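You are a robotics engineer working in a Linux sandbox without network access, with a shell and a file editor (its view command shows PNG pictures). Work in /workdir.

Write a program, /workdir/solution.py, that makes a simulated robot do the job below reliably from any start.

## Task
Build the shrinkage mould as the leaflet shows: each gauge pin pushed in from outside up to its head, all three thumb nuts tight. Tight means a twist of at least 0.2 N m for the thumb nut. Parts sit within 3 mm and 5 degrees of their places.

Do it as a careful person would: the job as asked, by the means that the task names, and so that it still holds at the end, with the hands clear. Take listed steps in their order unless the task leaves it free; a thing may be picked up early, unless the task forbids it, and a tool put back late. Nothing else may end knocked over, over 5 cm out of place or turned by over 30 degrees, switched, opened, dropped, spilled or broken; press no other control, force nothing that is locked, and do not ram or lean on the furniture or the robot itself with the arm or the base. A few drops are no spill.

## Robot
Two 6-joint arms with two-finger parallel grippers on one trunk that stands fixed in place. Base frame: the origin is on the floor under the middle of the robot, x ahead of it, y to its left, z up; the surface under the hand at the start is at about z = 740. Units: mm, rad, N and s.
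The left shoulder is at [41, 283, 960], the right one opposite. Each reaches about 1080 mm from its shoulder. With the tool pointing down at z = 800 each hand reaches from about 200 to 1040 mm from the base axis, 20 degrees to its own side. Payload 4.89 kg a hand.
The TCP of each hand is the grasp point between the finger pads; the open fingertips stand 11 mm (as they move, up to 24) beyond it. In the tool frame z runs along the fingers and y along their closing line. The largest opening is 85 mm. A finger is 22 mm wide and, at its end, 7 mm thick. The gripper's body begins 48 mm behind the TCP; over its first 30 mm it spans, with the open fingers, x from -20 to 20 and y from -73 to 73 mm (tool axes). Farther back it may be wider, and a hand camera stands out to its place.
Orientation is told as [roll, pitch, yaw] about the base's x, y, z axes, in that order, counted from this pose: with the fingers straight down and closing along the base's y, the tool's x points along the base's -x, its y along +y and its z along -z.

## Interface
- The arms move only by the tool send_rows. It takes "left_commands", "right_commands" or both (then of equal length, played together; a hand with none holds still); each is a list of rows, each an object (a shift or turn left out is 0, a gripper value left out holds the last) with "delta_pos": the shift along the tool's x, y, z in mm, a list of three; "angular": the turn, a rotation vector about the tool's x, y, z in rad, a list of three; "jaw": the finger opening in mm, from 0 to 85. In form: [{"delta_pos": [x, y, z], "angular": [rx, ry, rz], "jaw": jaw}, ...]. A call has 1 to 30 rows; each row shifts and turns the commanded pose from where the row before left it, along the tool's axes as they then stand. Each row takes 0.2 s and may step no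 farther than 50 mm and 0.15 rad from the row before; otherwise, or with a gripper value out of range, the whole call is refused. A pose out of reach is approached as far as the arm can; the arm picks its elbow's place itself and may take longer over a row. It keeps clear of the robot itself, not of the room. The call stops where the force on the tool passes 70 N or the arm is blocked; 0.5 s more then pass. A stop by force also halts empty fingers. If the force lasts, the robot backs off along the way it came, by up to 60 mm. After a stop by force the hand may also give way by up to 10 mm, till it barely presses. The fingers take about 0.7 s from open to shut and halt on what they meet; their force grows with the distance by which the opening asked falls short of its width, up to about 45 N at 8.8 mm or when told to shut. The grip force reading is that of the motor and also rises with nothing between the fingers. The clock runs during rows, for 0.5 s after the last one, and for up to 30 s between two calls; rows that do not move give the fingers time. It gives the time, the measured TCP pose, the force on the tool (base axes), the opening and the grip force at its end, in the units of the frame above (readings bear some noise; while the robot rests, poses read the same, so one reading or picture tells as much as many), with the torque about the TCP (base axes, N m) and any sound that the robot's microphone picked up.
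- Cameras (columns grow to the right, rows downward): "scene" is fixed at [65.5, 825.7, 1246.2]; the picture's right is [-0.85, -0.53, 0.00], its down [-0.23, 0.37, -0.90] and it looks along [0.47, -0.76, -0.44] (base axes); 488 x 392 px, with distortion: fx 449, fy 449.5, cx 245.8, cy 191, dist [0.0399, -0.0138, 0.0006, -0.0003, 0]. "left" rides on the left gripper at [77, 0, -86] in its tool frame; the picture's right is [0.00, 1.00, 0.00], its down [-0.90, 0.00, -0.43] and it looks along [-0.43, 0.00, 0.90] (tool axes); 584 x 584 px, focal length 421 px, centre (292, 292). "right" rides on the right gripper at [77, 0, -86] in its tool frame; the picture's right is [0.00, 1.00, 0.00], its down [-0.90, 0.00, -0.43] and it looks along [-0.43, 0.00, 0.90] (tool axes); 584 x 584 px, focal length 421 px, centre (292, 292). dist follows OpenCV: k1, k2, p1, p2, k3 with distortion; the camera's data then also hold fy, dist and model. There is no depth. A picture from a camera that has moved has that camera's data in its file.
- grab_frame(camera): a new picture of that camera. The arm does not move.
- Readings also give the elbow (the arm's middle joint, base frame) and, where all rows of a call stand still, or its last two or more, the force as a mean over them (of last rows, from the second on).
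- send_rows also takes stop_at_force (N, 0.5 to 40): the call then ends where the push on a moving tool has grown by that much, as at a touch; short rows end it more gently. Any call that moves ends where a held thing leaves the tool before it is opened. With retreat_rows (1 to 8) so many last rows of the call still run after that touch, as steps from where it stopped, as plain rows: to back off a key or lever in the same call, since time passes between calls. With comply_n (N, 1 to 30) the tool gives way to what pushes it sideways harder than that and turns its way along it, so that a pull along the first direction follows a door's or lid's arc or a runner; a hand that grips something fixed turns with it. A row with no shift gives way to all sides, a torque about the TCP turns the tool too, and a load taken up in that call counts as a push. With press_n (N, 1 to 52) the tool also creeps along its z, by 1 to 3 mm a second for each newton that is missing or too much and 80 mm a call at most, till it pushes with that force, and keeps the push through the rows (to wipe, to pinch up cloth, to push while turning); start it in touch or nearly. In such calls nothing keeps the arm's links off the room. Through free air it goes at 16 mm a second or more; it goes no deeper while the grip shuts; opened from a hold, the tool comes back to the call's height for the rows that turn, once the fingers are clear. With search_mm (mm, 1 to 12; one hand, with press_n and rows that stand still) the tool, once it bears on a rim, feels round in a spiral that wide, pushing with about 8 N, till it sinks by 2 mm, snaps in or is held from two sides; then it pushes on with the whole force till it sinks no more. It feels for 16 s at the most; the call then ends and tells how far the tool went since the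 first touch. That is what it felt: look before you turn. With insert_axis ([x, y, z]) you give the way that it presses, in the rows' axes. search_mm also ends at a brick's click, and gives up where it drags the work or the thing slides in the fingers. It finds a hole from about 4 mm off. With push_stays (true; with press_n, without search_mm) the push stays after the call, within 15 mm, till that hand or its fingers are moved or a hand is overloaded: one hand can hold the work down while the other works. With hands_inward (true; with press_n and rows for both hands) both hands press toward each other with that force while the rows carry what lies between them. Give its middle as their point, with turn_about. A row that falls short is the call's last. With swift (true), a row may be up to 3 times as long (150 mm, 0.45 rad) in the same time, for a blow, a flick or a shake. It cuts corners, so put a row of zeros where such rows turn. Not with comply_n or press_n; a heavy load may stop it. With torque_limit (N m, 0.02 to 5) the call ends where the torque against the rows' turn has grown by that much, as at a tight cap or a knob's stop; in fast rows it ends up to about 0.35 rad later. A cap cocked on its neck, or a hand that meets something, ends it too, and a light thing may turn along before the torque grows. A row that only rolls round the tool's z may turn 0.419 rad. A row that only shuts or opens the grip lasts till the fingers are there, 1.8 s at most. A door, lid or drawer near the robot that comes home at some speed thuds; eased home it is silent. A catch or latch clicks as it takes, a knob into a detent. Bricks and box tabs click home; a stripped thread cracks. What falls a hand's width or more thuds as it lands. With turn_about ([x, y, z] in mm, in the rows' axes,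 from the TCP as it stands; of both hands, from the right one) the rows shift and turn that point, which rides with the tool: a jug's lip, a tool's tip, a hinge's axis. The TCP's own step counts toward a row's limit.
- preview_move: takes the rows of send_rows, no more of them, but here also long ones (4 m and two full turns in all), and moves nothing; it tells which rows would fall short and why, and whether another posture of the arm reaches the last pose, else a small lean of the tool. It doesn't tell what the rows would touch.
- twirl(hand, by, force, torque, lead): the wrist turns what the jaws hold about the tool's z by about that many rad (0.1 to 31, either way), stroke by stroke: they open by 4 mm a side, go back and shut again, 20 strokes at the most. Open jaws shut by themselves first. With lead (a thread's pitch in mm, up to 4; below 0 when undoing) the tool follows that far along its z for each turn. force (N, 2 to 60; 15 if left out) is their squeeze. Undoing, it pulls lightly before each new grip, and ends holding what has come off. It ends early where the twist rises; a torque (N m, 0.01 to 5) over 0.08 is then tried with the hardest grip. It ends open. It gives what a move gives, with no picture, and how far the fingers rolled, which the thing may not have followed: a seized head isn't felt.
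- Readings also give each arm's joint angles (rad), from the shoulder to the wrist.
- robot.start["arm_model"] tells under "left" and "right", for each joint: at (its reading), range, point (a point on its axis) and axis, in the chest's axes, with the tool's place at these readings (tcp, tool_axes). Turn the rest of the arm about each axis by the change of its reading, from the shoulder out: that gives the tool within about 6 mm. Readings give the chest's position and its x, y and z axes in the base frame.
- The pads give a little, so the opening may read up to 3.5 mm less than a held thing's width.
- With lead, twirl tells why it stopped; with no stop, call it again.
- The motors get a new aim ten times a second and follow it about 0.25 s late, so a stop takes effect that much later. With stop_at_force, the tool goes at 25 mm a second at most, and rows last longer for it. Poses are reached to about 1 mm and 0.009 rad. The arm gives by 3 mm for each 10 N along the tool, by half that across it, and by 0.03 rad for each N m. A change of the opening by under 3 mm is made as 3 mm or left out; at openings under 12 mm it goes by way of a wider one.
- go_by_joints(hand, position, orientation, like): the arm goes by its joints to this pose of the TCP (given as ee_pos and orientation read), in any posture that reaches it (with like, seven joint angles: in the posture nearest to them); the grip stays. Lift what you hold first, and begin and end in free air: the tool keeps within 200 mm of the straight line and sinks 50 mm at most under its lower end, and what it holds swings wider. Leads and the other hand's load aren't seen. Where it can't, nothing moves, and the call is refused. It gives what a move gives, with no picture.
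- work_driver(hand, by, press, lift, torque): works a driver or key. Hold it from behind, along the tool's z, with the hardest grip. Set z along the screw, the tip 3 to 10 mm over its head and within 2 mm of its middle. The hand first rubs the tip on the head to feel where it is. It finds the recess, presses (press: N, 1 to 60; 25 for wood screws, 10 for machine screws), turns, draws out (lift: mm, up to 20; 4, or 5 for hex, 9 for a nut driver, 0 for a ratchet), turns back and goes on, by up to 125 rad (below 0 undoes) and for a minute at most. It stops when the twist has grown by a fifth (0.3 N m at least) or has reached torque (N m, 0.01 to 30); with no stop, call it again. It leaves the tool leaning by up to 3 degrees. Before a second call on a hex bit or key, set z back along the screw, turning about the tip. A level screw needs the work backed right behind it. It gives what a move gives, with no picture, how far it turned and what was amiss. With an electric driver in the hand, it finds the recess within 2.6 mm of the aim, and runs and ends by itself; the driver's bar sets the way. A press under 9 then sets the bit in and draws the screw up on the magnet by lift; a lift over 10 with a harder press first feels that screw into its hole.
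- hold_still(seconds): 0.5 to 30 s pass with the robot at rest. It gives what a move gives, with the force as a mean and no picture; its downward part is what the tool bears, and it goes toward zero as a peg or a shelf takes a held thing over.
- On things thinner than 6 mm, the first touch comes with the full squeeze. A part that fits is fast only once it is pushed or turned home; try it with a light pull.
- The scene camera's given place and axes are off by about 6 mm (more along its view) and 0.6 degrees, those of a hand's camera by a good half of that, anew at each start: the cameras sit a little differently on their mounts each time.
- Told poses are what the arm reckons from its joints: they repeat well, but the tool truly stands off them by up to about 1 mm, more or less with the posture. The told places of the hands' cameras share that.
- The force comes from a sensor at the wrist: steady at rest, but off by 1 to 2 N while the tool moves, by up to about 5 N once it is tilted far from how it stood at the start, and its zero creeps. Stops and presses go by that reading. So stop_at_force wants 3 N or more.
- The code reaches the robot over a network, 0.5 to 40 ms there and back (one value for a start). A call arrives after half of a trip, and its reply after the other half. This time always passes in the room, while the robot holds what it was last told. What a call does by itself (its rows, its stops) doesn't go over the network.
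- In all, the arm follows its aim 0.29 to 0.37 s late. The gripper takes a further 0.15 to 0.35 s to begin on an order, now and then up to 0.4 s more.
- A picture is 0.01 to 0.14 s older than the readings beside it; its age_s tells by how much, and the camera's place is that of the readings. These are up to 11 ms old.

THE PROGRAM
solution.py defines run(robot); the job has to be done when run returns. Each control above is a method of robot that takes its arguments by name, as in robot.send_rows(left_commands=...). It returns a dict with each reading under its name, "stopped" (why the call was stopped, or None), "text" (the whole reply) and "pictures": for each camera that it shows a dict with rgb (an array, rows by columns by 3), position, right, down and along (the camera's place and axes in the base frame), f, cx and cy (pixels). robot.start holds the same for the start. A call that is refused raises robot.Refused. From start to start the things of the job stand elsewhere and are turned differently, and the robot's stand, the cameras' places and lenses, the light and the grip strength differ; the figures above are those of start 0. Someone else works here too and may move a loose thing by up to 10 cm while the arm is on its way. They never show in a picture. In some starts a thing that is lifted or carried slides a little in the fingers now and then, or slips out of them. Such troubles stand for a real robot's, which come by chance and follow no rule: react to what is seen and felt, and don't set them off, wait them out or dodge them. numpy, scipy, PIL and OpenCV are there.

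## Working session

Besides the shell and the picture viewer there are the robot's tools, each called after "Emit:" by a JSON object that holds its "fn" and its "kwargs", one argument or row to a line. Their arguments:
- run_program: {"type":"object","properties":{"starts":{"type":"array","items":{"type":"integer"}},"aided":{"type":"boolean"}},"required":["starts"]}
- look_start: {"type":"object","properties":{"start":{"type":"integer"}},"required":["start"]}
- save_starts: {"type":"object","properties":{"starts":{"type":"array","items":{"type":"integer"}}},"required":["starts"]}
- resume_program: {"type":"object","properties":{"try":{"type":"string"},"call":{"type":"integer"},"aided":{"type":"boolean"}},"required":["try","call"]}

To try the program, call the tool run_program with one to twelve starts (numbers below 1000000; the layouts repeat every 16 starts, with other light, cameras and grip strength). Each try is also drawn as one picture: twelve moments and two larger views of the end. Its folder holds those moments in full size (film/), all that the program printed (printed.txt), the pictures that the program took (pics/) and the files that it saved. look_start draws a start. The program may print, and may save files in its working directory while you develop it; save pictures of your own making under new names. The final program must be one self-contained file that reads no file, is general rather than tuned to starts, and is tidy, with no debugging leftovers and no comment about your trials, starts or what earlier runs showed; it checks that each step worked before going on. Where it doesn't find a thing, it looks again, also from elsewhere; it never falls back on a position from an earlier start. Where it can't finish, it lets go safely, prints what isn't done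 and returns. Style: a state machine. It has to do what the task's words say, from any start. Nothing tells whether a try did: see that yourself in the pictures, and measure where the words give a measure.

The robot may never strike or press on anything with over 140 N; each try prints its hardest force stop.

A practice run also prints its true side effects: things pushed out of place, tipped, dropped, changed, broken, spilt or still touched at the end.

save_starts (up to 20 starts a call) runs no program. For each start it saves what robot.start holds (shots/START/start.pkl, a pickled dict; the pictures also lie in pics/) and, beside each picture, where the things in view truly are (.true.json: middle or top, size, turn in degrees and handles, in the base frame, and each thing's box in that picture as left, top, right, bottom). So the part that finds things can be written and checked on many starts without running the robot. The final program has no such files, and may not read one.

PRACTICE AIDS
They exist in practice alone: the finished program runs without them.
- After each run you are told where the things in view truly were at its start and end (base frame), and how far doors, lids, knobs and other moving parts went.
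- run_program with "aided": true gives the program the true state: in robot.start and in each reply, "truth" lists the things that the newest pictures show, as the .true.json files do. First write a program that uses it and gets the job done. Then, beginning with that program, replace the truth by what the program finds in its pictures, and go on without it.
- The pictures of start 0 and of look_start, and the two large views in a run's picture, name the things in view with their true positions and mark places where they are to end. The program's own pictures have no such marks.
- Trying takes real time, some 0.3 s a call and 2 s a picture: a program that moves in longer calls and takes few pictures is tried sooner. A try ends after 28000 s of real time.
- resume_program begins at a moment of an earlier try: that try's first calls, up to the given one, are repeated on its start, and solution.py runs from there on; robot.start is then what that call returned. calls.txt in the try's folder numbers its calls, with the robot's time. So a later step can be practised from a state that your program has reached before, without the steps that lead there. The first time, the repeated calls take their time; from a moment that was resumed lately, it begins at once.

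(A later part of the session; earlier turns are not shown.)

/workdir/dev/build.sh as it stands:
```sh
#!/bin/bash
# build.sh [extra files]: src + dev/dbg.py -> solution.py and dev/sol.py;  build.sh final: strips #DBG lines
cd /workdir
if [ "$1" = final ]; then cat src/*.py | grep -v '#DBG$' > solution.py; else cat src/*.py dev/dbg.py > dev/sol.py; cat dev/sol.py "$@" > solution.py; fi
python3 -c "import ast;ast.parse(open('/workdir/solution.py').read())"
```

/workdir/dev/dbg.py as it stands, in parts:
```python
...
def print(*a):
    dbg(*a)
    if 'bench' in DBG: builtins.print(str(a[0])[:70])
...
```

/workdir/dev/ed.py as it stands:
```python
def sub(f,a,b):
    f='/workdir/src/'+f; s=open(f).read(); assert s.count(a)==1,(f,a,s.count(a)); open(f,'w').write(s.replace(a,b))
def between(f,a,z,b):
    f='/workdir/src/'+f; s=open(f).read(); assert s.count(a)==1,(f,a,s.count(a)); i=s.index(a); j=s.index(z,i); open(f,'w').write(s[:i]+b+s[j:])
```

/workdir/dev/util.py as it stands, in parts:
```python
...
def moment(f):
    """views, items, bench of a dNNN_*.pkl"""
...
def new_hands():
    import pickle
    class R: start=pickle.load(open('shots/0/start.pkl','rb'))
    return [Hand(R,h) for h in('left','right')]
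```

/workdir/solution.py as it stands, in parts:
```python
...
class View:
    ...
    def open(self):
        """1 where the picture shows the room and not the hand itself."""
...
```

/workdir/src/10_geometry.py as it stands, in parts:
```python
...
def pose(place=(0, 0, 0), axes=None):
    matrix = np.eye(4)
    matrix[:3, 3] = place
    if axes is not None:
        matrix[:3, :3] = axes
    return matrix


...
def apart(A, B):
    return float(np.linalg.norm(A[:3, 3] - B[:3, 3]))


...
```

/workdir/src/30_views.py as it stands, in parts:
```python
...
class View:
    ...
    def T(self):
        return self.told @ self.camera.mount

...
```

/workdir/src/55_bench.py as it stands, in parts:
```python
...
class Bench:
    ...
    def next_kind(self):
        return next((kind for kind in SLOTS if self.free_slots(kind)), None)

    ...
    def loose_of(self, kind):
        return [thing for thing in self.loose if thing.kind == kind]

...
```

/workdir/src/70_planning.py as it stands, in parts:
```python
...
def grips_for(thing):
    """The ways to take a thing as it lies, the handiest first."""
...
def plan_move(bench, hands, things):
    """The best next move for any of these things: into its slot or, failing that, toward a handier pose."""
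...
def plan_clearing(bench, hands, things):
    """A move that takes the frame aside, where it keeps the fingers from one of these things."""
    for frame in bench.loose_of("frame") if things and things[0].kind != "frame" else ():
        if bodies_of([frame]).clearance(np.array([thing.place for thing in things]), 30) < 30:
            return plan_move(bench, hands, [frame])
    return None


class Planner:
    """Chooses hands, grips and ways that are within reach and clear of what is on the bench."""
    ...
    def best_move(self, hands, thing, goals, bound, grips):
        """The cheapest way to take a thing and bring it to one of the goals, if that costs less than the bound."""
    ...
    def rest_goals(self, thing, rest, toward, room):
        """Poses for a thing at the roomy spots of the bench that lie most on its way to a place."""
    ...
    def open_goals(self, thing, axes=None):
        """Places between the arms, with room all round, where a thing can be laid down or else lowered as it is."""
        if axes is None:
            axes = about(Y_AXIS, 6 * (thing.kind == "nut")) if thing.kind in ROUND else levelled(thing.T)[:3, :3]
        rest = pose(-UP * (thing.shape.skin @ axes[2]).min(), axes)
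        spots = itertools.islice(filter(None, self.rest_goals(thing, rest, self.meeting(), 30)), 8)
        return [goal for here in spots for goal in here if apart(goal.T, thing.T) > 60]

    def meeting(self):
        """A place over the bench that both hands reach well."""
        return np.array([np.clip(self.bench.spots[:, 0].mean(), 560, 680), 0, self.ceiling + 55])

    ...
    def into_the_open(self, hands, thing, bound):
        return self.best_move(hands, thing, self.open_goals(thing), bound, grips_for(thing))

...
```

View /tmp/a.png

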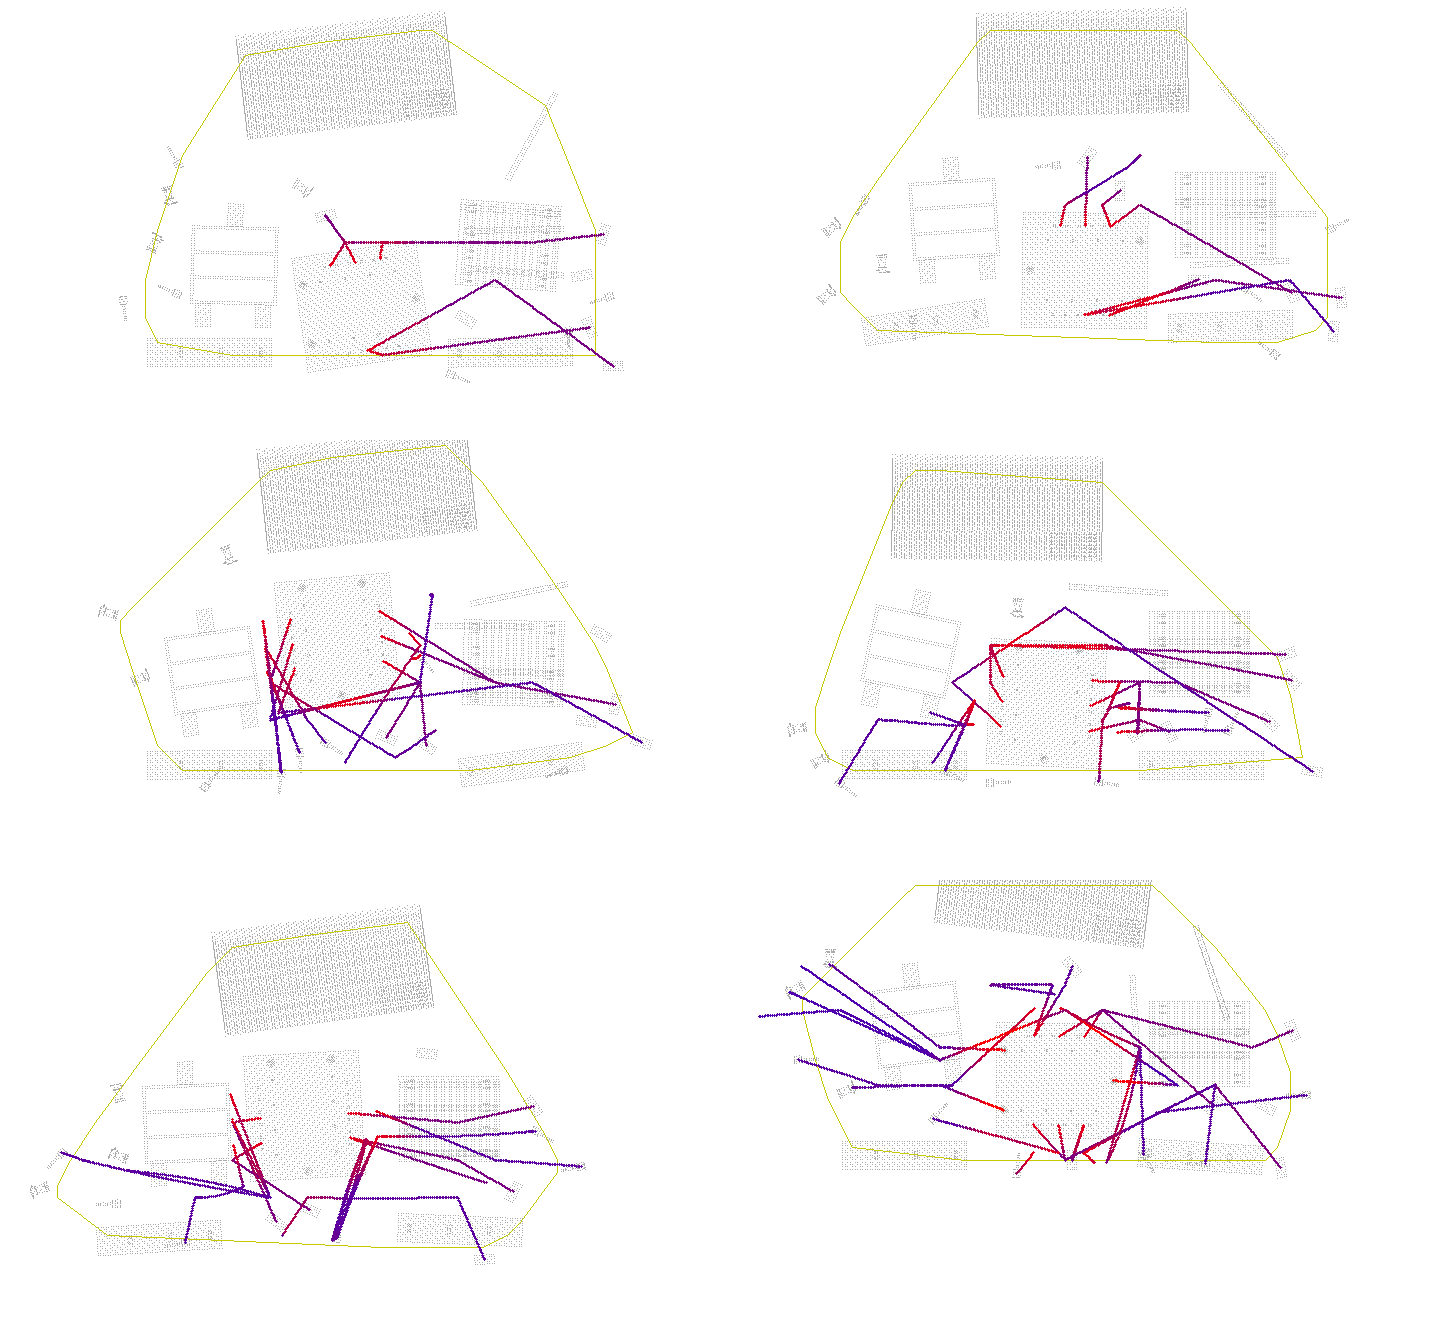

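```bash
cd /workdir
cat > /tmp/f58.py <<'E'
import sys; sys.path.insert(0,'/workdir/dev')
from util import *
from builtins import print
views,items,b=moment('runs/014_start58/d077_search.pkl'); hands=new_hands()
t=time.process_time(); m=plan_move(b,hands,b.loose_of('pin')); print(m and (m.grip.style,m.cost),time.process_time()-t)
m=plan_clearing(b,hands,b.loose_of('pin')); print(m.thing.place,m.goal.T[:3,3],m.goal.slot,m.grip.style,m.cost,time.process_time()-t)
views,items,b=moment('runs/014_start56/d093_search.pkl'); b.loose.remove(b.loose_of('frame')[0])
m=plan_move(b,hands,b.loose_of('frame')); print(m.thing.place,m.goal.T[:3,3],m.goal.slot,m.grip.style,m.cost,time.process_time()-t)
E
python3 /tmp/f58.py; cat src/10_geometry.py src/20_gripper.py
```

```text
None 16.197848254
[640.78 159.69 739.5 ] [623.83 170.3  739.5 ] None push 28.983361197116178 20.257851030999998
[627.99 218.86 774.71] [564.19  63.89 795.98] ('frame', 0) sound 1.7245611951285795 20.307060526999997


# --------------------------------------------------------------------------- geometry

X_AXIS, Y_AXIS, UP = np.eye(3)
TOOL_DOWN = np.diag([-1.0, 1.0, -1.0])
Z_TO_X = np.array([[0.0, 0.0, 1.0], [0.0, 1.0, 0.0], [-1.0, 0.0, 0.0]])


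def turn(vector):
    """Rotation matrix of a rotation vector."""
    return cv2.Rodrigues(np.asarray(vector, float))[0]


def turn_of(matrix):
    """Rotation vector of a rotation matrix."""
    return Rotation.from_matrix(matrix).as_rotvec()


def about(axis, degrees):
    return turn(np.asarray(axis, float) * math.radians(degrees))


def unit(vector):
    return vector / (np.linalg.norm(vector, axis=-1, keepdims=True) + 1e-12)


def pose(place=(0, 0, 0), axes=None):
    matrix = np.eye(4)
    matrix[:3, 3] = place
    if axes is not None:
        matrix[:3, :3] = axes
    return matrix


def inverse(T):
    return pose(-T[:3, :3].T @ T[:3, 3], T[:3, :3].T)


def carry(T, points):
    """Points of T's frame, told in the frame that T is told in."""
    return np.asarray(points, float) @ T[:3, :3].T + T[:3, 3]


def shifted(T, by):
    return pose(T[:3, 3] + by, T[:3, :3])


def heading(T):
    return math.degrees(math.atan2(T[1, 0], T[0, 0]))


def apart(A, B):
    return float(np.linalg.norm(A[:3, 3] - B[:3, 3]))


def turned(A, B):
    return math.degrees(math.acos(np.clip(((A[:3, :3] * B[:3, :3]).sum() - 1) / 2, -1, 1)))


def angle_between(a, b):
    return math.degrees(math.acos(np.clip(unit(a) @ unit(b), -1, 1)))


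def swing(a, b):
    """The least rotation that takes direction a to direction b."""
    return about(unit(np.cross(a, b)), angle_between(a, b))


class Solid:
    """A box, maybe bevelled along its y, or with two radii a round body about its z. `look` names its edges' look."""

    def __init__(self, T, half, radii=None, look="any", bevel=0.0):
        self.T, self.half, self.radii, self.look, self.bevel = T, np.asarray(half, float), radii, look, bevel

    def placed(self, T):
        return Solid(T @ self.T, self.half, self.radii, self.look, self.bevel)


def box(xs, ys, zs, look="any", bevel=0.0):
    ends = np.array([xs, ys, zs], float)
    return Solid(pose(ends.mean(1)), np.abs(ends[:, 1] - ends[:, 0]) / 2, None, look, bevel)


def post(x, y, zs, r0, r1=None, look="any"):
    radii = (r0, r0 if r1 is None else r1)
    mean = sum(radii) / 2
    return Solid(pose((x, y, sum(zs) / 2)), (mean, mean, (zs[1] - zs[0]) / 2), radii, look)


def rod(xs, r0, r1=None, look="any"):
    return post(0, 0, xs, r0, r1, look).placed(pose(axes=Z_TO_X))


class Bodies:
    """Many solids, packed for distance and sight tests."""

    def __init__(self, solids):
        self.axes = np.array([s.T[:3, :3] for s in solids]).reshape(-1, 3, 3)
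        self.middle = np.array([s.T[:3, 3] for s in solids]).reshape(-1, 3)
        self.half = np.array([s.half for s in solids]).reshape(-1, 1, 3)
        self.round = np.array([s.radii is not None for s in solids], bool)
        extent = (np.abs(self.axes) * self.half).sum(2)
        self.low, self.high = self.middle - extent, self.middle + extent

    def local(self, points, which=slice(None)):
        return (points[None] - self.middle[which, None]) @ self.axes[which]

    def distances(self, points, which=slice(None)):
        """Signed distance of each point (columns) from each solid (rows)."""
        q, half, rounds = np.abs(self.local(points, which)), self.half[which], self.round[which]
        q[rounds, :, 0] = np.hypot(q[rounds, :, 0], q[rounds, :, 1])
        q[rounds, :, 1] = -1e3
        x, y, z = np.moveaxis(q - half, 2, 0)
        outside = np.sqrt(sum(np.maximum(part, 0) ** 2 for part in (x, y, z)))
        return outside + np.minimum(np.maximum(np.maximum(x, y), z), 0)

    def clearance(self, points, limit):
        """Least distance of the points from the solids, capped at the limit."""
        for _ in range(2):
            columns = np.ascontiguousarray(points.T)
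            near = ((self.low - limit < columns.max(1)) & (self.high + limit > columns.min(1))).all(1)
            points = points[columns[2] < self.high[near, 2].max(initial=-np.inf) + limit]
            if not len(points):
                return limit
        return min(limit, float(self.distances(points, near).min()))

    def hide(self, eye, points, grow=0.0, until=1.0):
        """Which of the sight lines from the eye to the points pass through a solid."""
        origin = self.local(eye[None])
        way = self.local(points) - origin
        way[np.abs(way) < 1e-9] = 1e-9
        half = np.maximum(self.half + grow, 0.01)
        a, b = (-half - origin) / way, (half - origin) / way
        enter, leave = np.minimum(a, b), np.maximum(a, b)
        o, w = origin[self.round, :, :2], way[self.round, :, :2]
        ww, ow = (w * w).sum(2), (o * w).sum(2)
        spread = ow ** 2 - ww * ((o * o).sum(2) - half[self.round, :, 0] ** 2)
        root = np.sign(spread) * np.sqrt(np.abs(spread))
        enter[self.round, :, 0], leave[self.round, :, 0] = (-ow - root) / ww, (-ow + root) / ww
        return (np.maximum(enter.max(2), 0) < np.minimum(leave.min(2), until)).any(0)


def skin(solid, step):
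    """Points spread over a solid's surface."""
    ticks = [np.linspace(-h, h, max(2, int(math.ceil(2 * h / step)) + 1)) for h in solid.half]
    grid = np.stack(np.meshgrid(*ticks), -1).reshape(-1, 3)
    grid = grid[(np.abs(np.abs(grid) - solid.half) < 1e-6).any(1)]
    if solid.radii:
        grid[:, :2] = unit(grid[:, :2]) * np.abs(grid[:, :2]).max(1, keepdims=True)
    return carry(solid.T, grid)


class Shape:
    """Solids and holes (middle, outward normal, radius) in a thing's own frame."""

    def __init__(self, solids, holes=(), step=3.0):
        self.solids, self.holes, self.step = solids, holes, step
        self.bodies = Bodies([Solid(s.T, s.half - (s.bevel / 2, 0, s.bevel / 2), s.radii) for s in solids])

    def skin(self):
        return np.vstack([skin(s, 5.0) for s in self.solids])

    def outline(self, eye):
        """The edges that show from the eye: points, tangents, points just inside, and looks."""
        pieces = []
        for solid in self.solids:
            if solid.look:
                edges = self.round_edges if solid.radii else self.box_edges
                for p, t, inner in edges(solid, carry(inverse(solid.T), eye)):
                    pieces.append((carry(solid.T, p), t @ solid.T[:3, :3].T, carry(solid.T, inner),
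                                   np.full(len(p), LOOKS.index(solid.look))))
        for middle, normal, radius in self.holes:
            if unit(eye - middle) @ normal > 0.3:
                a = unit(np.cross(normal, (0.3, 0.5, 0.8)))
                angles = np.linspace(0, 2 * np.pi, 14, endpoint=False)[:, None]
                spokes = a * np.cos(angles) + np.cross(normal, a) * np.sin(angles)
                pieces.append((middle + radius * spokes, np.cross(normal, spokes), middle + 0 * spokes,
                               np.full(len(spokes), LOOKS.index("hole"))))
        p, t, inner, look = (np.concatenate(column) for column in zip(*pieces))
        shown = ~self.bodies.hide(eye, p, -0.25)
        brass = look == LOOKS.index("brass")
        if brass.any():
            sight = unit(p - eye)
            out = unit(np.cross(t, sight))
            out *= np.sign((out * (p - inner)).sum(1, keepdims=True))
            golden = Bodies([s for s in self.solids if s.look == "brass"])
            shown &= ~(brass & golden.hide(eye, p + 0.6 * out, until=9.0))
        return p[shown], t[shown], inner[shown], look[shown]

    def box_edges(self, solid, eye):
        half, bevel = solid.half, solid.bevel
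        for k in range(3):
            along, i, j = np.eye(3)[k], (k + 1) % 3, (k + 2) % 3
            count = int(np.clip(2 * half[k] / self.step, 2, 30))
            spine = ((np.arange(count)[:, None] + 0.5) / count * 2 - 1) * (half[k] - bevel) * along
            for a, b in itertools.product((np.eye(3)[i], -np.eye(3)[i]), (np.eye(3)[j], -np.eye(3)[j])):
                corner = (a + b) * half
                edges = [(corner - bevel * a, b, a + b), (corner - bevel * b, a, a + b)] if bevel and k == 1 else [(corner, a, b)]
                for place, one, other in edges:
                    if max((eye - place) @ one, (eye - place) @ other) > 0:
                        yield spine + place, np.tile(along, (count, 1)), spine

    def round_edges(self, solid, eye):
        (r0, r1), h = solid.radii, solid.half[2]
        bearing, reach = math.atan2(eye[1], eye[0]), math.hypot(eye[0], eye[1]) + 1e-9
        graze = math.acos(np.clip((r0 + (r1 - r0) * (eye[2] + h) / (2 * h)) / reach, -1, 1))
        count = int(np.clip(2 * h / self.step, 2, 30))
        share = ((np.arange(count) + 0.5) / count)[:, None]
        if 0 < graze < np.pi:
            for angle in (bearing - graze, bearing + graze):
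                spoke = np.array([math.cos(angle), math.sin(angle), 0])
                a, b = r0 * spoke - h * UP, r1 * spoke + h * UP
                p = a + share * (b - a)
                yield p, np.tile(unit(b - a), (count, 1)), p * UP
        for radius, z in ((r0, -h), (r1, h)):
            angles = np.linspace(0, 2 * np.pi, max(8, int(2 * np.pi * radius / self.step)), endpoint=False)
            spokes = np.stack([np.cos(angles), np.sin(angles), 0 * angles], 1)
            yield radius * spokes + z * UP, np.cross(UP, spokes), 0 * spokes


# --------------------------------------------------------------------------- the gripper

CAMERA_IN_TOOL = pose((77, 0, -86), np.array([[0, 1, 0], [-0.9026, 0, -0.4305], [-0.4305, 0, 0.9026]]).T)


def fingertip(jaw):
    """How far the fingertips stand beyond the TCP at this opening."""
    return math.sqrt(57.5 ** 2 - (jaw / 2 - 5.7) ** 2) - 33.0


def link(a, b, thick, wide):
    """A bar between two points (y, z) of the tool's middle plane."""
    a, b = np.array([0, *a], float), np.array([0, *b], float)
    along = unit(b - a)
    axes = np.column_stack([X_AXIS, np.cross(along, X_AXIS), along])
    return Solid(pose((a + b) / 2, axes), (wide / 2, thick / 2, (np.linalg.norm(b - a) + thick) / 2))


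@functools.lru_cache(maxsize=None)
def finger_solids(jaw):
    tip, y = fingertip(jaw), jaw / 2
    elbow = 68.0 - 9.0 * (1 - jaw / 85) ** 2, -88.0 + 30.0 * (1 - jaw / 85)
    solids = []
    for s in (-1, 1):
        solids += [box((-11, 11), (s * y, s * (y + 7)), (tip - 37.5, tip)),
                   box((-8, 8), (s * (y + 7), s * (y + 13)), (tip - 40, tip - 6)),
                   link((s * (y + 7.5), tip - 44), (s * 13.2, -77), 12, 36),
                   link((s * (y + 10), tip - 45), (s * (y + 25), tip - 51), 10, 14),
                   link((s * (y + 25), tip - 51), (s * elbow[0], elbow[1]), 11, 14)]
    return solids


HAND_SOLIDS = [box((-16, 16), (-40, 40), (-100, -56)), post(0, 0, (-190, -94), 39),
               box((-57, -30), (-21, 21), (-122, -77)), box((38, 103), (-22, 22), (-124, -77)),
               post(0, 0, (-300, -190), 48)]


@functools.lru_cache(maxsize=None)
def gripper_skin(jaw):
    fingers = finger_solids(jaw)
    return np.vstack([skin(s, 3.7 if i % 5 < 2 else 9.0) for i, s in enumerate(fingers)]
                     + [skin(s, 14.0) for s in HAND_SOLIDS])
```

```bash
cd /workdir; sed -n '100,$p' src/30_views.py; sed -n 1,241p src/50_finding.py; sed -n '/^def dimness/,$p' src/50_finding.py
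```

```text
def seek_edges(view, shape, T, reach, blockers):
    """Looks across a shape's outline for the picture's edges.

    Gives the outline's points, their normals in the picture, the offsets of the edges found
    (pixels) and how sharp each one is (0 to 1)."""
    p, t, inner, look = shape.outline(carry(inverse(T), view.eye))
    world = carry(T, p)
    uv = view.project(world)
    along = view.project(carry(T, p + 0.1 * t)) - uv
    usable = view.within(uv, 3) & (np.linalg.norm(along, axis=1) > 0.02)
    usable &= ~view.fingers.hide(view.eye, world, 0.3, 0.995)
    if blockers is not None:
        usable &= ~blockers.hide(view.eye, world, until=0.99)
    if not usable.any():
        return None
    p, uv, look, along = p[usable], uv[usable], look[usable], unit(along[usable])
    normal = along[:, ::-1] * (1, -1)
    normal *= np.where(((uv - view.project(carry(T, inner[usable]))) * normal).sum(1) < 0, -1, 1)[:, None]
    steps = np.arange(-reach - 1.5, reach + 1.51, 0.5)
    grid = (uv[:, None, None] + steps[:, None, None] * normal[:, None, None]
            + np.array([-1.2, 0, 1.2])[:, None] * along[:, None, None])
    colour = sample(view.colour, grid).mean(2)
    rise = colour[:, 4:] - colour[:, :-4]
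    level = np.maximum(colour.mean((1, 2)), 25)[:, None]
    slope = np.sqrt((rise ** 2).mean(2)) / level
    signed = look >= LOOKS.index("hole")
    slope[signed] = (rise.mean(2) / level)[signed]
    golden = look == LOOKS.index("brass")
    if golden.any():
        brass = sample(view.brass, grid[golden]).mean(2)
        slope[golden] = (brass[:, :-4] - brass[:, 4:]) * 0.6
    steps = steps[3:-3]
    before, here, after = slope[:, :-2], slope[:, 1:-1], slope[:, 2:]
    peaks = np.where((here >= before) & (here > after) & (here > 0), here, 0)
    best = (np.sqrt(peaks) * np.exp(-0.5 * (steps / (0.8 * reach)) ** 2)).argmax(1)
    rows = np.arange(len(p))
    a, b, c = before[rows, best], here[rows, best], after[rows, best]
    offset = steps[best] + 0.5 * np.clip(0.5 * (a - c) / np.minimum(a - 2 * b + c, -1e-6), -0.5, 0.5)
    sharp = np.clip((peaks[rows, best] - 0.025) / 0.08, 0, 1)
    return p, normal, offset, sharp


def nudged(T, change, frame):
    """T, shifted and turned about its own origin by six amounts (mm, degrees) along a frame's axes."""
    return pose(T[:3, 3] + frame @ change[:3], turn(frame @ np.radians(change[3:])) @ T[:3, :3])


def fit_edges(views, shape, T, freedom, reaches=(5, 3, 2, 2), frame=np.eye(3), blockers=None):
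    """Moves a shape until its outline lies on the edges in the views.

    `freedom` holds how far it may be expected to shift and turn (mm, degrees) along the frame's
    axes. Gives the pose and the share of the outline that the pictures bear out."""
    freedom = np.asarray(freedom, float)
    total = np.zeros(6)
    for reach in reaches:
        slopes, offsets, weights = [], [], []
        for view in views:
            found = seek_edges(view, shape, T, reach, blockers)
            if found is not None:
                p, normal, offset, sharp = found
                uv = view.project(carry(T, p))
                slopes.append(np.stack([((view.project(carry(nudged(T, 0.01 * e, frame), p)) - uv) * normal).sum(1)
                                        for e in np.eye(6)], 1) * (100 * freedom))
                offsets.append(offset)
                weights.append(sharp)
        if not offsets:
            return T, 0.0
        J, r, w = np.vstack(slopes), np.concatenate(offsets), np.concatenate(weights)
        step = np.zeros(6)
        for scale in (reach, reach / 2, reach / 3, reach / 4, reach / 4):
            trust = w / (1 + ((r - J @ step) / scale) ** 2) ** 2
            step = np.linalg.solve(J.T @ (J * trust[:, None]) + np.eye(6), J.T @ (trust * r) - total)
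        total += step
        T = nudged(T, step * freedom, frame)
    return T, float((w * np.exp(-0.5 * (r - J @ step) ** 2)).sum() / max(len(w), 30))


# --------------------------------------------------------------------------- finding things

BENCH_AREA = (260, 1120, -720, 720)


class Plan:
    """A grid over part of the bench, on which the views are laid together at a chosen level."""

    def __init__(self, views, area, cell):
        self.views, self.cell = views, cell
        self.xy = np.stack(np.meshgrid(np.arange(area[0], area[1], cell), np.arange(area[2], area[3], cell)), -1)

    def layers(self, channel, z):
        points = np.concatenate([self.xy, np.full(self.xy.shape[:2] + (1,), z)], -1)
        for view in self.views:
            uv = view.project(points)
            shown = sample(view.open, uv) > 0.99
            if shown.any():
                yield view, sample(channel(view), uv), shown

    def mean(self, channel, z):
        """The mean of the views at this level, and where any of them shows it."""
        total, count = np.zeros((2,) + self.xy.shape[:2], np.float32)
        for _, layer, shown in self.layers(channel, z):
            total += layer * shown
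            count += shown
        return total / np.maximum(count, 1), count > 0

    def sweep(self, probes, yaws, count, gap):
        """The best places (score, x, y, yaw) for a pattern. probes(yaw) gives (map, offsets) pairs."""
        best = np.full(self.xy.shape[:2], -9, np.float32)
        best_yaw, (rows, columns) = np.zeros_like(best), best.shape
        for yaw in yaws:
            total, number = np.zeros_like(best), 0
            for values, offsets in probes(yaw):
                cells = np.rint(np.asarray(offsets) @ about(UP, yaw)[:2, :2].T / self.cell).astype(int)
                pad = np.abs(cells).max()
                padded = np.pad(values, pad)
                for i, j in cells + pad:
                    total += padded[j:j + rows, i:i + columns]
                number += len(cells)
            total /= number
            best_yaw[total > best] = yaw
            np.maximum(best, total, out=best)
        found = []
        for _ in range(count):
            j, i = np.unravel_index(best.argmax(), best.shape)
            found.append((float(best[j, i]), *self.xy[j, i], float(best_yaw[j, i])))
            cv2.circle(best, (int(i), int(j)), int(gap / self.cell), -9, -1)
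        return found


def facing(views, T, most=4):
    """The nearest views that show a place."""
    place = T[:3, 3]
    showing = [v for v in views if v.within(v.project(place), 5)]
    return sorted(showing, key=lambda v: np.linalg.norm(v.eye - place) * (1 if v.sees(place[None])[0] else 2))[:most]


def distinct(things, gap, least):
    """The best-fitting things, no two of them nearer than the gap."""
    kept = []
    for thing in sorted(things, key=lambda t: -t.score):
        if thing.score > least and all(apart(thing.T, other.T) > gap for other in kept):
            kept.append(thing)
    return kept


def inside(area, place):
    return area[0] < place[0] < area[1] and area[2] < place[1] < area[3]


def dowel_spots(view):
    """The middles of the small brass spots in a view."""
    backdrop = cv2.medianBlur(np.clip(view.brass * 128 + 128, 0, 255).astype(np.uint8), 41) / 128 - 1
    rise = (view.brass - backdrop) * view.open
    count, labels, boxes, _ = cv2.connectedComponentsWithStats((rise > 0.22).astype(np.uint8))
    spots = []
    for label in range(1, count):
        x, y, w, h, area = boxes[label]
        window = np.s_[max(y - 3, 0):y + h + 3, max(x - 3, 0):x + w + 3]
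        if 5 < area < 700 and view.open[window].all():
            own = labels[window] == label
            near = cv2.dilate(own.astype(np.uint8), np.ones((5, 5)))
            weight = np.clip((rise[window] / np.percentile(rise[window][own], 80) - 0.25) / 0.45, 0, 1) * near
            rows, columns = np.mgrid[window]
            spots.append(np.array([(weight * columns).sum(), (weight * rows).sum()]) / weight.sum())
    return np.array(spots).reshape(-1, 2)


def find_dowel_pattern(views):
    """The bare base's pose from its dowels, or None. It may be out by a half turn."""
    best, best_votes = None, 9
    for view in views:
        spots = view.on_level(dowel_spots(view), BENCH + DOWEL_MIDDLE)[:80, :2]
        for yaw in range(0, 180, 2) if len(spots) > 9 else ():
            origins = (spots[:, None] - (DOWELS @ about(UP, yaw).T)[None, :, :2]).reshape(-1, 2)
            votes = cKDTree(origins).query_ball_point(origins, 4.0, return_length=True)
            if votes.max() > best_votes:
                best, best_votes = level_pose(*origins[votes.argmax()], BENCH, yaw), votes.max()
    return best


def calibrate(camera, views, base):
    """Learns how a camera sits on its mount from views of the dowels. Gives the base's pose or None."""
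    spots = [dowel_spots(view) for view in views]
    start = np.r_[camera.mount[:3, 3], np.degrees(turn_of(camera.mount[:3, :3])), base[:3, 3], heading(base)]

    def misses(x, matches):
        camera.mount = pose(x[:3], turn(np.radians(x[3:6])))
        dowels = carry(level_pose(*x[6:]), DOWELS)
        seen = [(view.project(dowels[index]) - uv).ravel() for view, index, uv in matches]
        return np.concatenate(seen + [x[:3] / 20, x[3:6] / 2, [(x[8] - BENCH) / 2]])

    x, matches = start, []
    for reach in (9, 5, 2.5, 1.5):
        misses(x, matches)
        dowels, matches = carry(level_pose(*x[6:]), DOWELS), []
        for view, uv in zip(views, spots):
            if len(uv):
                gaps, nearest = cKDTree(uv).query(view.project(dowels))
                index = np.flatnonzero(gaps * np.linalg.norm(dowels - view.eye, axis=1) / view.f < reach)
                if len(index) > 4:
                    matches.append((view, index, uv[nearest[index]]))
        x = least_squares(misses, x, args=(matches,), loss="soft_l1", f_scale=0.5).x
    spread = np.median(np.abs(misses(x, matches)))
    if len(matches) < 3 or sum(len(m[1]) for m in matches) < 40 or spread > 0.6:
        misses(start, [])
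        return None
    return level_pose(*x[6:])


def stud_side(views, base):
    """The base's pose with the half turn settled by its studs."""
    studs = Shape([s for x, y in STUDS for s in stud_solids(x, y)])
    ways = [base, base @ pose(axes=about(UP, 180))]
    return max(ways, key=lambda T: fit_edges(views, studs, T, (0.3, 0.3, 0.3, 0, 0, 0.1), (2,))[1])


def hole_depth(light, reach):
    """How much darker each cell is than the darkest of eight round it."""
    angles = np.arange(8) * np.pi / 4
    ring = [cv2.warpAffine(light, np.float32([[1, 0, reach * math.cos(a)], [0, 1, reach * math.sin(a)]]),
                           light.shape[::-1], borderMode=cv2.BORDER_REPLICATE) for a in angles]
    return np.min(ring, axis=0) - light


def holes_show(views, thing, unseen=0.0):
    """How darkly both dowel holes of a wall's or block's best-seen end show in the views."""
    angles = np.arange(8) * np.pi / 4
    ring = np.vstack([np.zeros(3), 4.0 * np.stack([np.cos(angles), np.sin(angles), 0 * angles], 1)])
    depths = np.full((2, 2), np.nan)
    for index, (middle, normal, _) in enumerate(thing.shape.holes[:4]):
        points = carry(thing.T, middle + ring)
        light = [sample(v.light, v.project(points)) for v in views
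                 if v.sees(points).all() and unit(v.eye - points[0]) @ thing.T[:3, :3] @ normal > 0.25]
        if light:
            depths.flat[index] = np.median([values[1:].min() - values[0] for values in light])
    return max((depth for depth in depths.min(0) if not np.isnan(depth)), default=unseen)


def has_flanks(view, ends, half):
    """Whether an even strip of this half width, with a plain edge, runs between two points."""
    spine = ends[0] + np.linspace(0.25, 0.75, 7)[:, None] * (ends[1] - ends[0])
    out = np.array([-half - 2.2, -half + 2.2, 0, half - 2.2, half + 2.2])[:, None] * unit(np.cross(UP, ends[1] - ends[0]))
    light = sample(view.light, view.project(spine[:, None] + out))
    steps = np.median(np.abs(np.diff(light, axis=1)), axis=0)
    return steps[[0, 3]].max() > 0.12 and steps[1:3].max() < 0.2


def small_holes(view, area, level):
    """The places at this level where a view shows a dark spot of a dowel hole's size."""
    corners = view.on_level(np.array([[0, 0], [1, 0], [0, 1], [1, 1]]) * view.rgb.shape[1::-1], level)
    low, high = np.maximum(corners.min(0)[:2], area[::2]), np.minimum(corners.max(0)[:2], area[1::2])
    if (high - low).min() > 20:
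        plan = Plan([view], (low[0], high[0], low[1], high[1]), 0.9)
        for _, light, shown in plan.layers(lambda v: v.light, level):
            depth = hole_depth(light, 3.9 / plan.cell) * shown
            holes = plan.xy[(depth > 0.16) & (depth == cv2.dilate(depth, np.ones((7, 7))))]
            return np.c_[holes, np.full(len(holes), level)]
    return np.zeros((0, 3))


def find_standing(kind, views, area, blockers=None):
    """Walls or end blocks that stand upright, found by the two holes in their tops."""
    pitch, slack = (120, 5.0) if kind == "wall" else (24, 2.0)
    shape, guesses = SHAPES[kind], []
    for view in views:
        holes = small_holes(view, area, BENCH + 44)
        for pair in cKDTree(holes).query_pairs(pitch + slack):
            ends = holes[list(pair)]
            way = ends[1] - ends[0]
            if np.linalg.norm(way) > pitch - slack and has_flanks(view, ends, shape.solids[0].half[1]):
                for z in (BENCH + 40, BENCH + 48):
                    middle = view.on_level(view.project(ends), z).mean(0) - 20 * UP
                    T = level_pose(*middle, math.degrees(math.atan2(way[1], way[0])))
                    if all(apart(T, other.T) > 1.5 for other in guesses):
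                        score = fit_edges(facing(views, T), shape, T, (1, 1, 1, 0, 0, 1), (3,), blockers=blockers)[1]
                        guesses.append(Thing(kind, T, score))
    things = []
    for thing in distinct(guesses, 3, 0.25)[:16]:
        thing = refit(thing, facing(views, thing.T), blockers)
        if holes_show(facing(views, thing.T), thing) > 0.12 and BENCH + 14 < thing.place[2] < BENCH + 70:
            things.append(thing)
    return distinct(things, 9 if kind == "wall" else 17, 0.52)


FREEDOM = {"wall": (3, 3, 3, 0.3, 2, 2), "block": (3, 3, 3, 0.5, 0.5, 4), "frame": (4, 4, 1, 0, 0, 2),
           "pin": (3, 3, 3, 0, 6, 8), "nut": (3, 3, 3, 0, 5, 8), "tray": (4, 4, 0, 0, 0, 2),
           "rack": (4, 4, 0, 0, 0, 2), "leaflet": (6, 6, 0, 0, 0, 2), "base": (4, 4, 0.5, 0, 0, 2)}


def level_frame(T):
    """Axes with z up and x under the pose's x."""
    return about(UP, heading(T))


def tilt_of(T):
    """By how many degrees the most upright of a pose's axes leans."""
    return math.degrees(math.acos(min(np.abs(T[2, :3]).max(), 1)))


def refit(thing, views, blockers=None, reaches=(4, 3, 2, 2), tumbled=False):
    """The thing as the views show it, near its pose."""
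    tumbled = thing.kind in ("wall", "block", "frame") and (tumbled or tilt_of(thing.T) > 2)
    freedom = (3, 3, 3, 4, 4, 4) if tumbled else FREEDOM[thing.kind]
    T, score = fit_edges(views, thing.shape, thing.T, freedom, reaches, level_frame(thing.T), blockers)
    return Thing(thing.kind, T, score)


def with_holes_placed(thing, views):
    """A block is nearly square: its holes tell which way round it lies."""
    if thing.kind != "block":
        return thing
    other = Thing("block", thing.T @ pose(axes=about(Y_AXIS, 90)), thing.score)
    lacking = [0.1 * (abs(t.T[2, 2]) > 0.8) for t in (thing, other)]
    return other if holes_show(views, other) - lacking[1] > holes_show(views, thing) - lacking[0] + 0.02 else thing


def dimness(view):
    """1 where a view is much darker than the bench, -1 where it is about as bright."""
    return np.clip((np.percentile(view.light[:340:4, ::4], 75) - view.light - 0.35) / 0.12, -1, 1)


def find_plates(kind, views, others):
    """The wall rack, or the pin trays: dark plates that only have to be kept clear of."""
    a, b = SHAPES[kind].solids[0].half[:2]
    plan, shares = Plan(views, BENCH_AREA, 3.0), np.linspace(-1, 1, 7)
    dim = plan.mean(dimness, BENCH + 8)[0]
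    rims = [[p for k in shares for s in (-1, 1) for p in ((k * (a - 6), s * (b + e)), (s * (a + e), k * (b - 6)))]
            for e in (-5, 8)]
    things = []
    for score, x, y, yaw in plan.sweep(lambda _: [(dim, rims[0]), (-dim, rims[1])], range(0, 180, 2), 5, 2 * b):
        T = level_pose(x, y, BENCH, yaw)
        if all(np.linalg.norm((other.place - T[:3, 3])[:2]) > 110 for other in others):
            near, blockers = facing(views, T, 5), bodies_of(others)
            T = refit(Thing(kind, T), near, blockers, (7, 5, 3, 2)).T
            clips = Shape([Solid(s.T, s.half) for s in SHAPES[kind].solids[1:]])
            ways = [T, T @ pose(axes=about(UP, 180))]
            things.append(Thing(kind, max(ways, key=lambda W: fit_edges(near, clips, W, (2, 2, 0, 0, 0, 0.1), (3, 2))[1]), score))
    return distinct(things, 2 * b, 0.5)[:2] if kind == "tray" else distinct(things, 999, 0.3)


def find_leaflet(views):
    """The leaflet, found by the dark picture at its lower right."""
    plan = Plan(views, BENCH_AREA, 4.0)
    rows = {5: (0, 1), 25: (1, 1), 65: (1, 1), 104: (1, 1), 122: (0, 1)}
    probes = []
    for height, (dark, _) in rows.items():
        x, _, z = carry(LEAFLET_LEAN, (0, 0, height))
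        light, shown = plan.mean(lambda v: np.clip((v.light - np.median(v.light[::4, ::4]) + 0.45) / 0.25, -1, 1), BENCH + z)
        probes.append((-light if dark else light, [(x, y) for y in (-188, -152, -116)]))
        if dark:
            probes.append((light, [(x, -205), (x, -98)]))
    things = []
    for _, x, y, yaw in plan.sweep(lambda _: probes, range(-40, 41, 4), 6, 25):
        T = level_pose(x, y, BENCH, yaw)
        near = facing(views, T @ pose((40, -150, 60)))
        things.append(refit(Thing("leaflet", T), near, None, (10, 7, 5, 3, 2)))
    return distinct(things, 999, 0.3)
```

```bash
cd /workdir; cat > /tmp/f58.py <<'E'
import sys; sys.path.insert(0,'/workdir/dev')
from util import *
from builtins import print
hands=new_hands()
for run in ('014_start58','014_start49','014_start50','014_start52','014_start53','014_start54','014_start56','014_start57','014_start59','014_start51'):
    b=[b for b in map(state,sorted(glob.glob('runs/%s/state_*.pkl'%run))) if b.next_kind()=='pin'][-1]
    f=b.loose_of('frame')[0]; P=Planner(b,f); out=[]
    for room in (30,10):
        G=[g for here in itertools.islice(filter(None,P.rest_goals(f,pose(),P.meeting(),room)),8) for g in here if apart(g.T,f.T)>60]
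        m=P.best_move(hands,f,G,np.inf,grips_for(f)); out+=[len(G),m and m.goal.T[:2,3]]
    print(run,out)
E
python3 /tmp/f58.py
```

```text
Traceback (most recent call last):
  File "/tmp/f58.py", line 7, in <module>
    f=b.loose_of('frame')[0]; P=Planner(b,f); out=[]
      ~~~~~~~~~~~~~~~~~~~^^^
IndexError: list index out of range
```

```bash
cd /workdir; sed -i "s/if b.next_kind()=='pin'\]/if b.next_kind()=='pin' and b.loose_of('frame')]/" /tmp/f58.py; python3 /tmp/f58.py
```

```text
014_start58 [2, array([660., 230.]), 23, array([660., 230.])]
014_start49 [0, None, 7, array([660., 255.])]
014_start50 [0, None, 17, array([710., 180.])]
014_start52 [7, array([885., 355.]), 19, array([785., 280.])]
014_start53 [6, array([810., 305.]), 30, array([685., 230.])]
014_start54 [0, None, 0, None]
014_start56 [58, array([710., 380.]), 69, array([760., 330.])]
014_start57 [1, array([760., 355.]), 17, array([735., 280.])]
014_start59 [15, array([710., 430.]), 28, array([760., 280.])]
014_start51 [1, array([ 560., -395.]), 10, array([710., 355.])]
```

```bash
cd /workdir; cat > /tmp/e.py <<'E'
import sys; sys.path.insert(0,'/workdir/dev')
from ed import *
sub('70_planning.py','            return plan_move(bench, hands, [frame])\n','            return Planner(bench, frame).into_the_open(hands, frame, np.inf)\n')
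sub('70_planning.py','''        spots = itertools.islice(filter(None, self.rest_goals(thing, rest, self.meeting(), 30)), 8)
''','''        room = 16 if thing.kind == "frame" else 30
        spots = itertools.islice(filter(None, self.rest_goals(thing, rest, self.meeting(), room)), 8)
''')
E
python3 /tmp/e.py; for f in src/*.py; do grep -v '#DBG$' $f | awk -v f=${f:4:2} 'length>120{print f": "$0}'; done; dev/build.sh final; python3 - <<'E'
import re,ast,collections
s=open('/workdir/solution.py').read(); t=ast.parse(s); names=set()
for n in ast.walk(t):
    if isinstance(n,(ast.FunctionDef,ast.ClassDef)): names.add(n.name)
    if isinstance(n,ast.Name) and isinstance(n.ctx,ast.Store): names.add(n.id)
    if isinstance(n,ast.Attribute) and isinstance(n.ctx,ast.Store): names.add(n.attr)
    if isinstance(n,ast.arg): names.add(n.arg)
print([n for n in names if len(re.findall(r'\b'+n+r'\b',s))<2]); print(len(s.split('\n')))
E
python3 -m pyflakes solution.py
```

```text
10:                 edges = [(corner - bevel * a, b, a + b), (corner - bevel * b, a, a + b)] if bevel and k == 1 else [(corner, a, b)]
50:     out = np.array([-half - 2.2, -half + 2.2, 0, half - 2.2, half + 2.2])[:, None] * unit(np.cross(UP, ends[1] - ends[0]))
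50:         small = Bodies([s for t in known for s in t.solids() if t.kind in ("pin", "nut", "leaflet") or s.radii or not s.look])
50:                 explained |= (np.abs(np.sin(angle - direction)) < 0.39) & (mask[np.int32(uv[:, 1]), np.int32(uv[:, 0])] > 0)
50:         """For boxes in these poses: the weighted sum of the matches along their visible edges, and that of the weights."""
50:         at = np.rint(a[:, :, None] + shares * (b - a)[:, :, None]).clip(0, np.array(view.open.shape[::-1]) - 1).astype(int)
50:         faces = np.array([np.roll(np.eye(3), k, 0) for k in range(3 if half[0] < 50 else 2)])[dice.integers(0, 6, count) % (3 if half[0] < 50 else 2)]
50:         tilts = dice.normal(size=(count, 3)) * dice.choice([0.0, 0.0, 0.15, 0.5], (count, 1)) * np.minimum(2 * half.min() / np.roll(half, 1) + 0.15, 1)
50:         rest = BENCH + np.abs(axes[:, 2]) @ half + dice.choice([0, 0, 0, 8, PLATE, PLATE, DOWEL_TOP, 40, WALL_TOP], count)
50:         yaw = np.arctan2(way[:, 1], way[:, 0]) - np.arctan2(*(ends[:, 1] - ends[:, 0]).T[1::-1]) + np.pi * dice.integers(0, 2, count)
50:         return np.minimum(steady, 0.6) - sample(brassy(view), uv).mean((1, 2)), (sample(view.open, uv) > 0.99).all((1, 2))
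50:             things.append(Thing(kind, max(ways, key=lambda W: fit_edges(near, clips, W, (2, 2, 0, 0, 0, 0.1), (3, 2))[1]), score))
50:         light, shown = plan.mean(lambda v: np.clip((v.light - np.median(v.light[::4, ::4]) + 0.45) / 0.25, -1, 1), BENCH + z)
55:     """A held wall, block or frame, in the tool's frame, as a view shows it. It may have slid or turned since it was taken."""
60:         return [self.spun(A[:3, 3] + s * (B - A)[:3, 3], turn(lean * s) @ A[:3, 2], spins[0] + s * (spins[1] - spins[0]))
70:         """The cost of taking a thing so, or None. A grip like one that has failed costs more, and isn't tried thrice."""
70:         failures = sum(apart(tool, T) < 9 and np.abs((tool * T)[:3, 1:3].sum(0)).min() > 0.95 for T in self.bench.failed)
70:                 yield [Goal(0.3 * len(spots), T) for T in poses if others.clearance(carry(T, thing.shape.skin), room) >= room]
80:         if thing.kind not in ROUND and Planner(self.bench).putting(hand, thing, grip._replace(held=hand.load.T), goal) is None:
[]
2477
python3.13: No module named pyflakes
```

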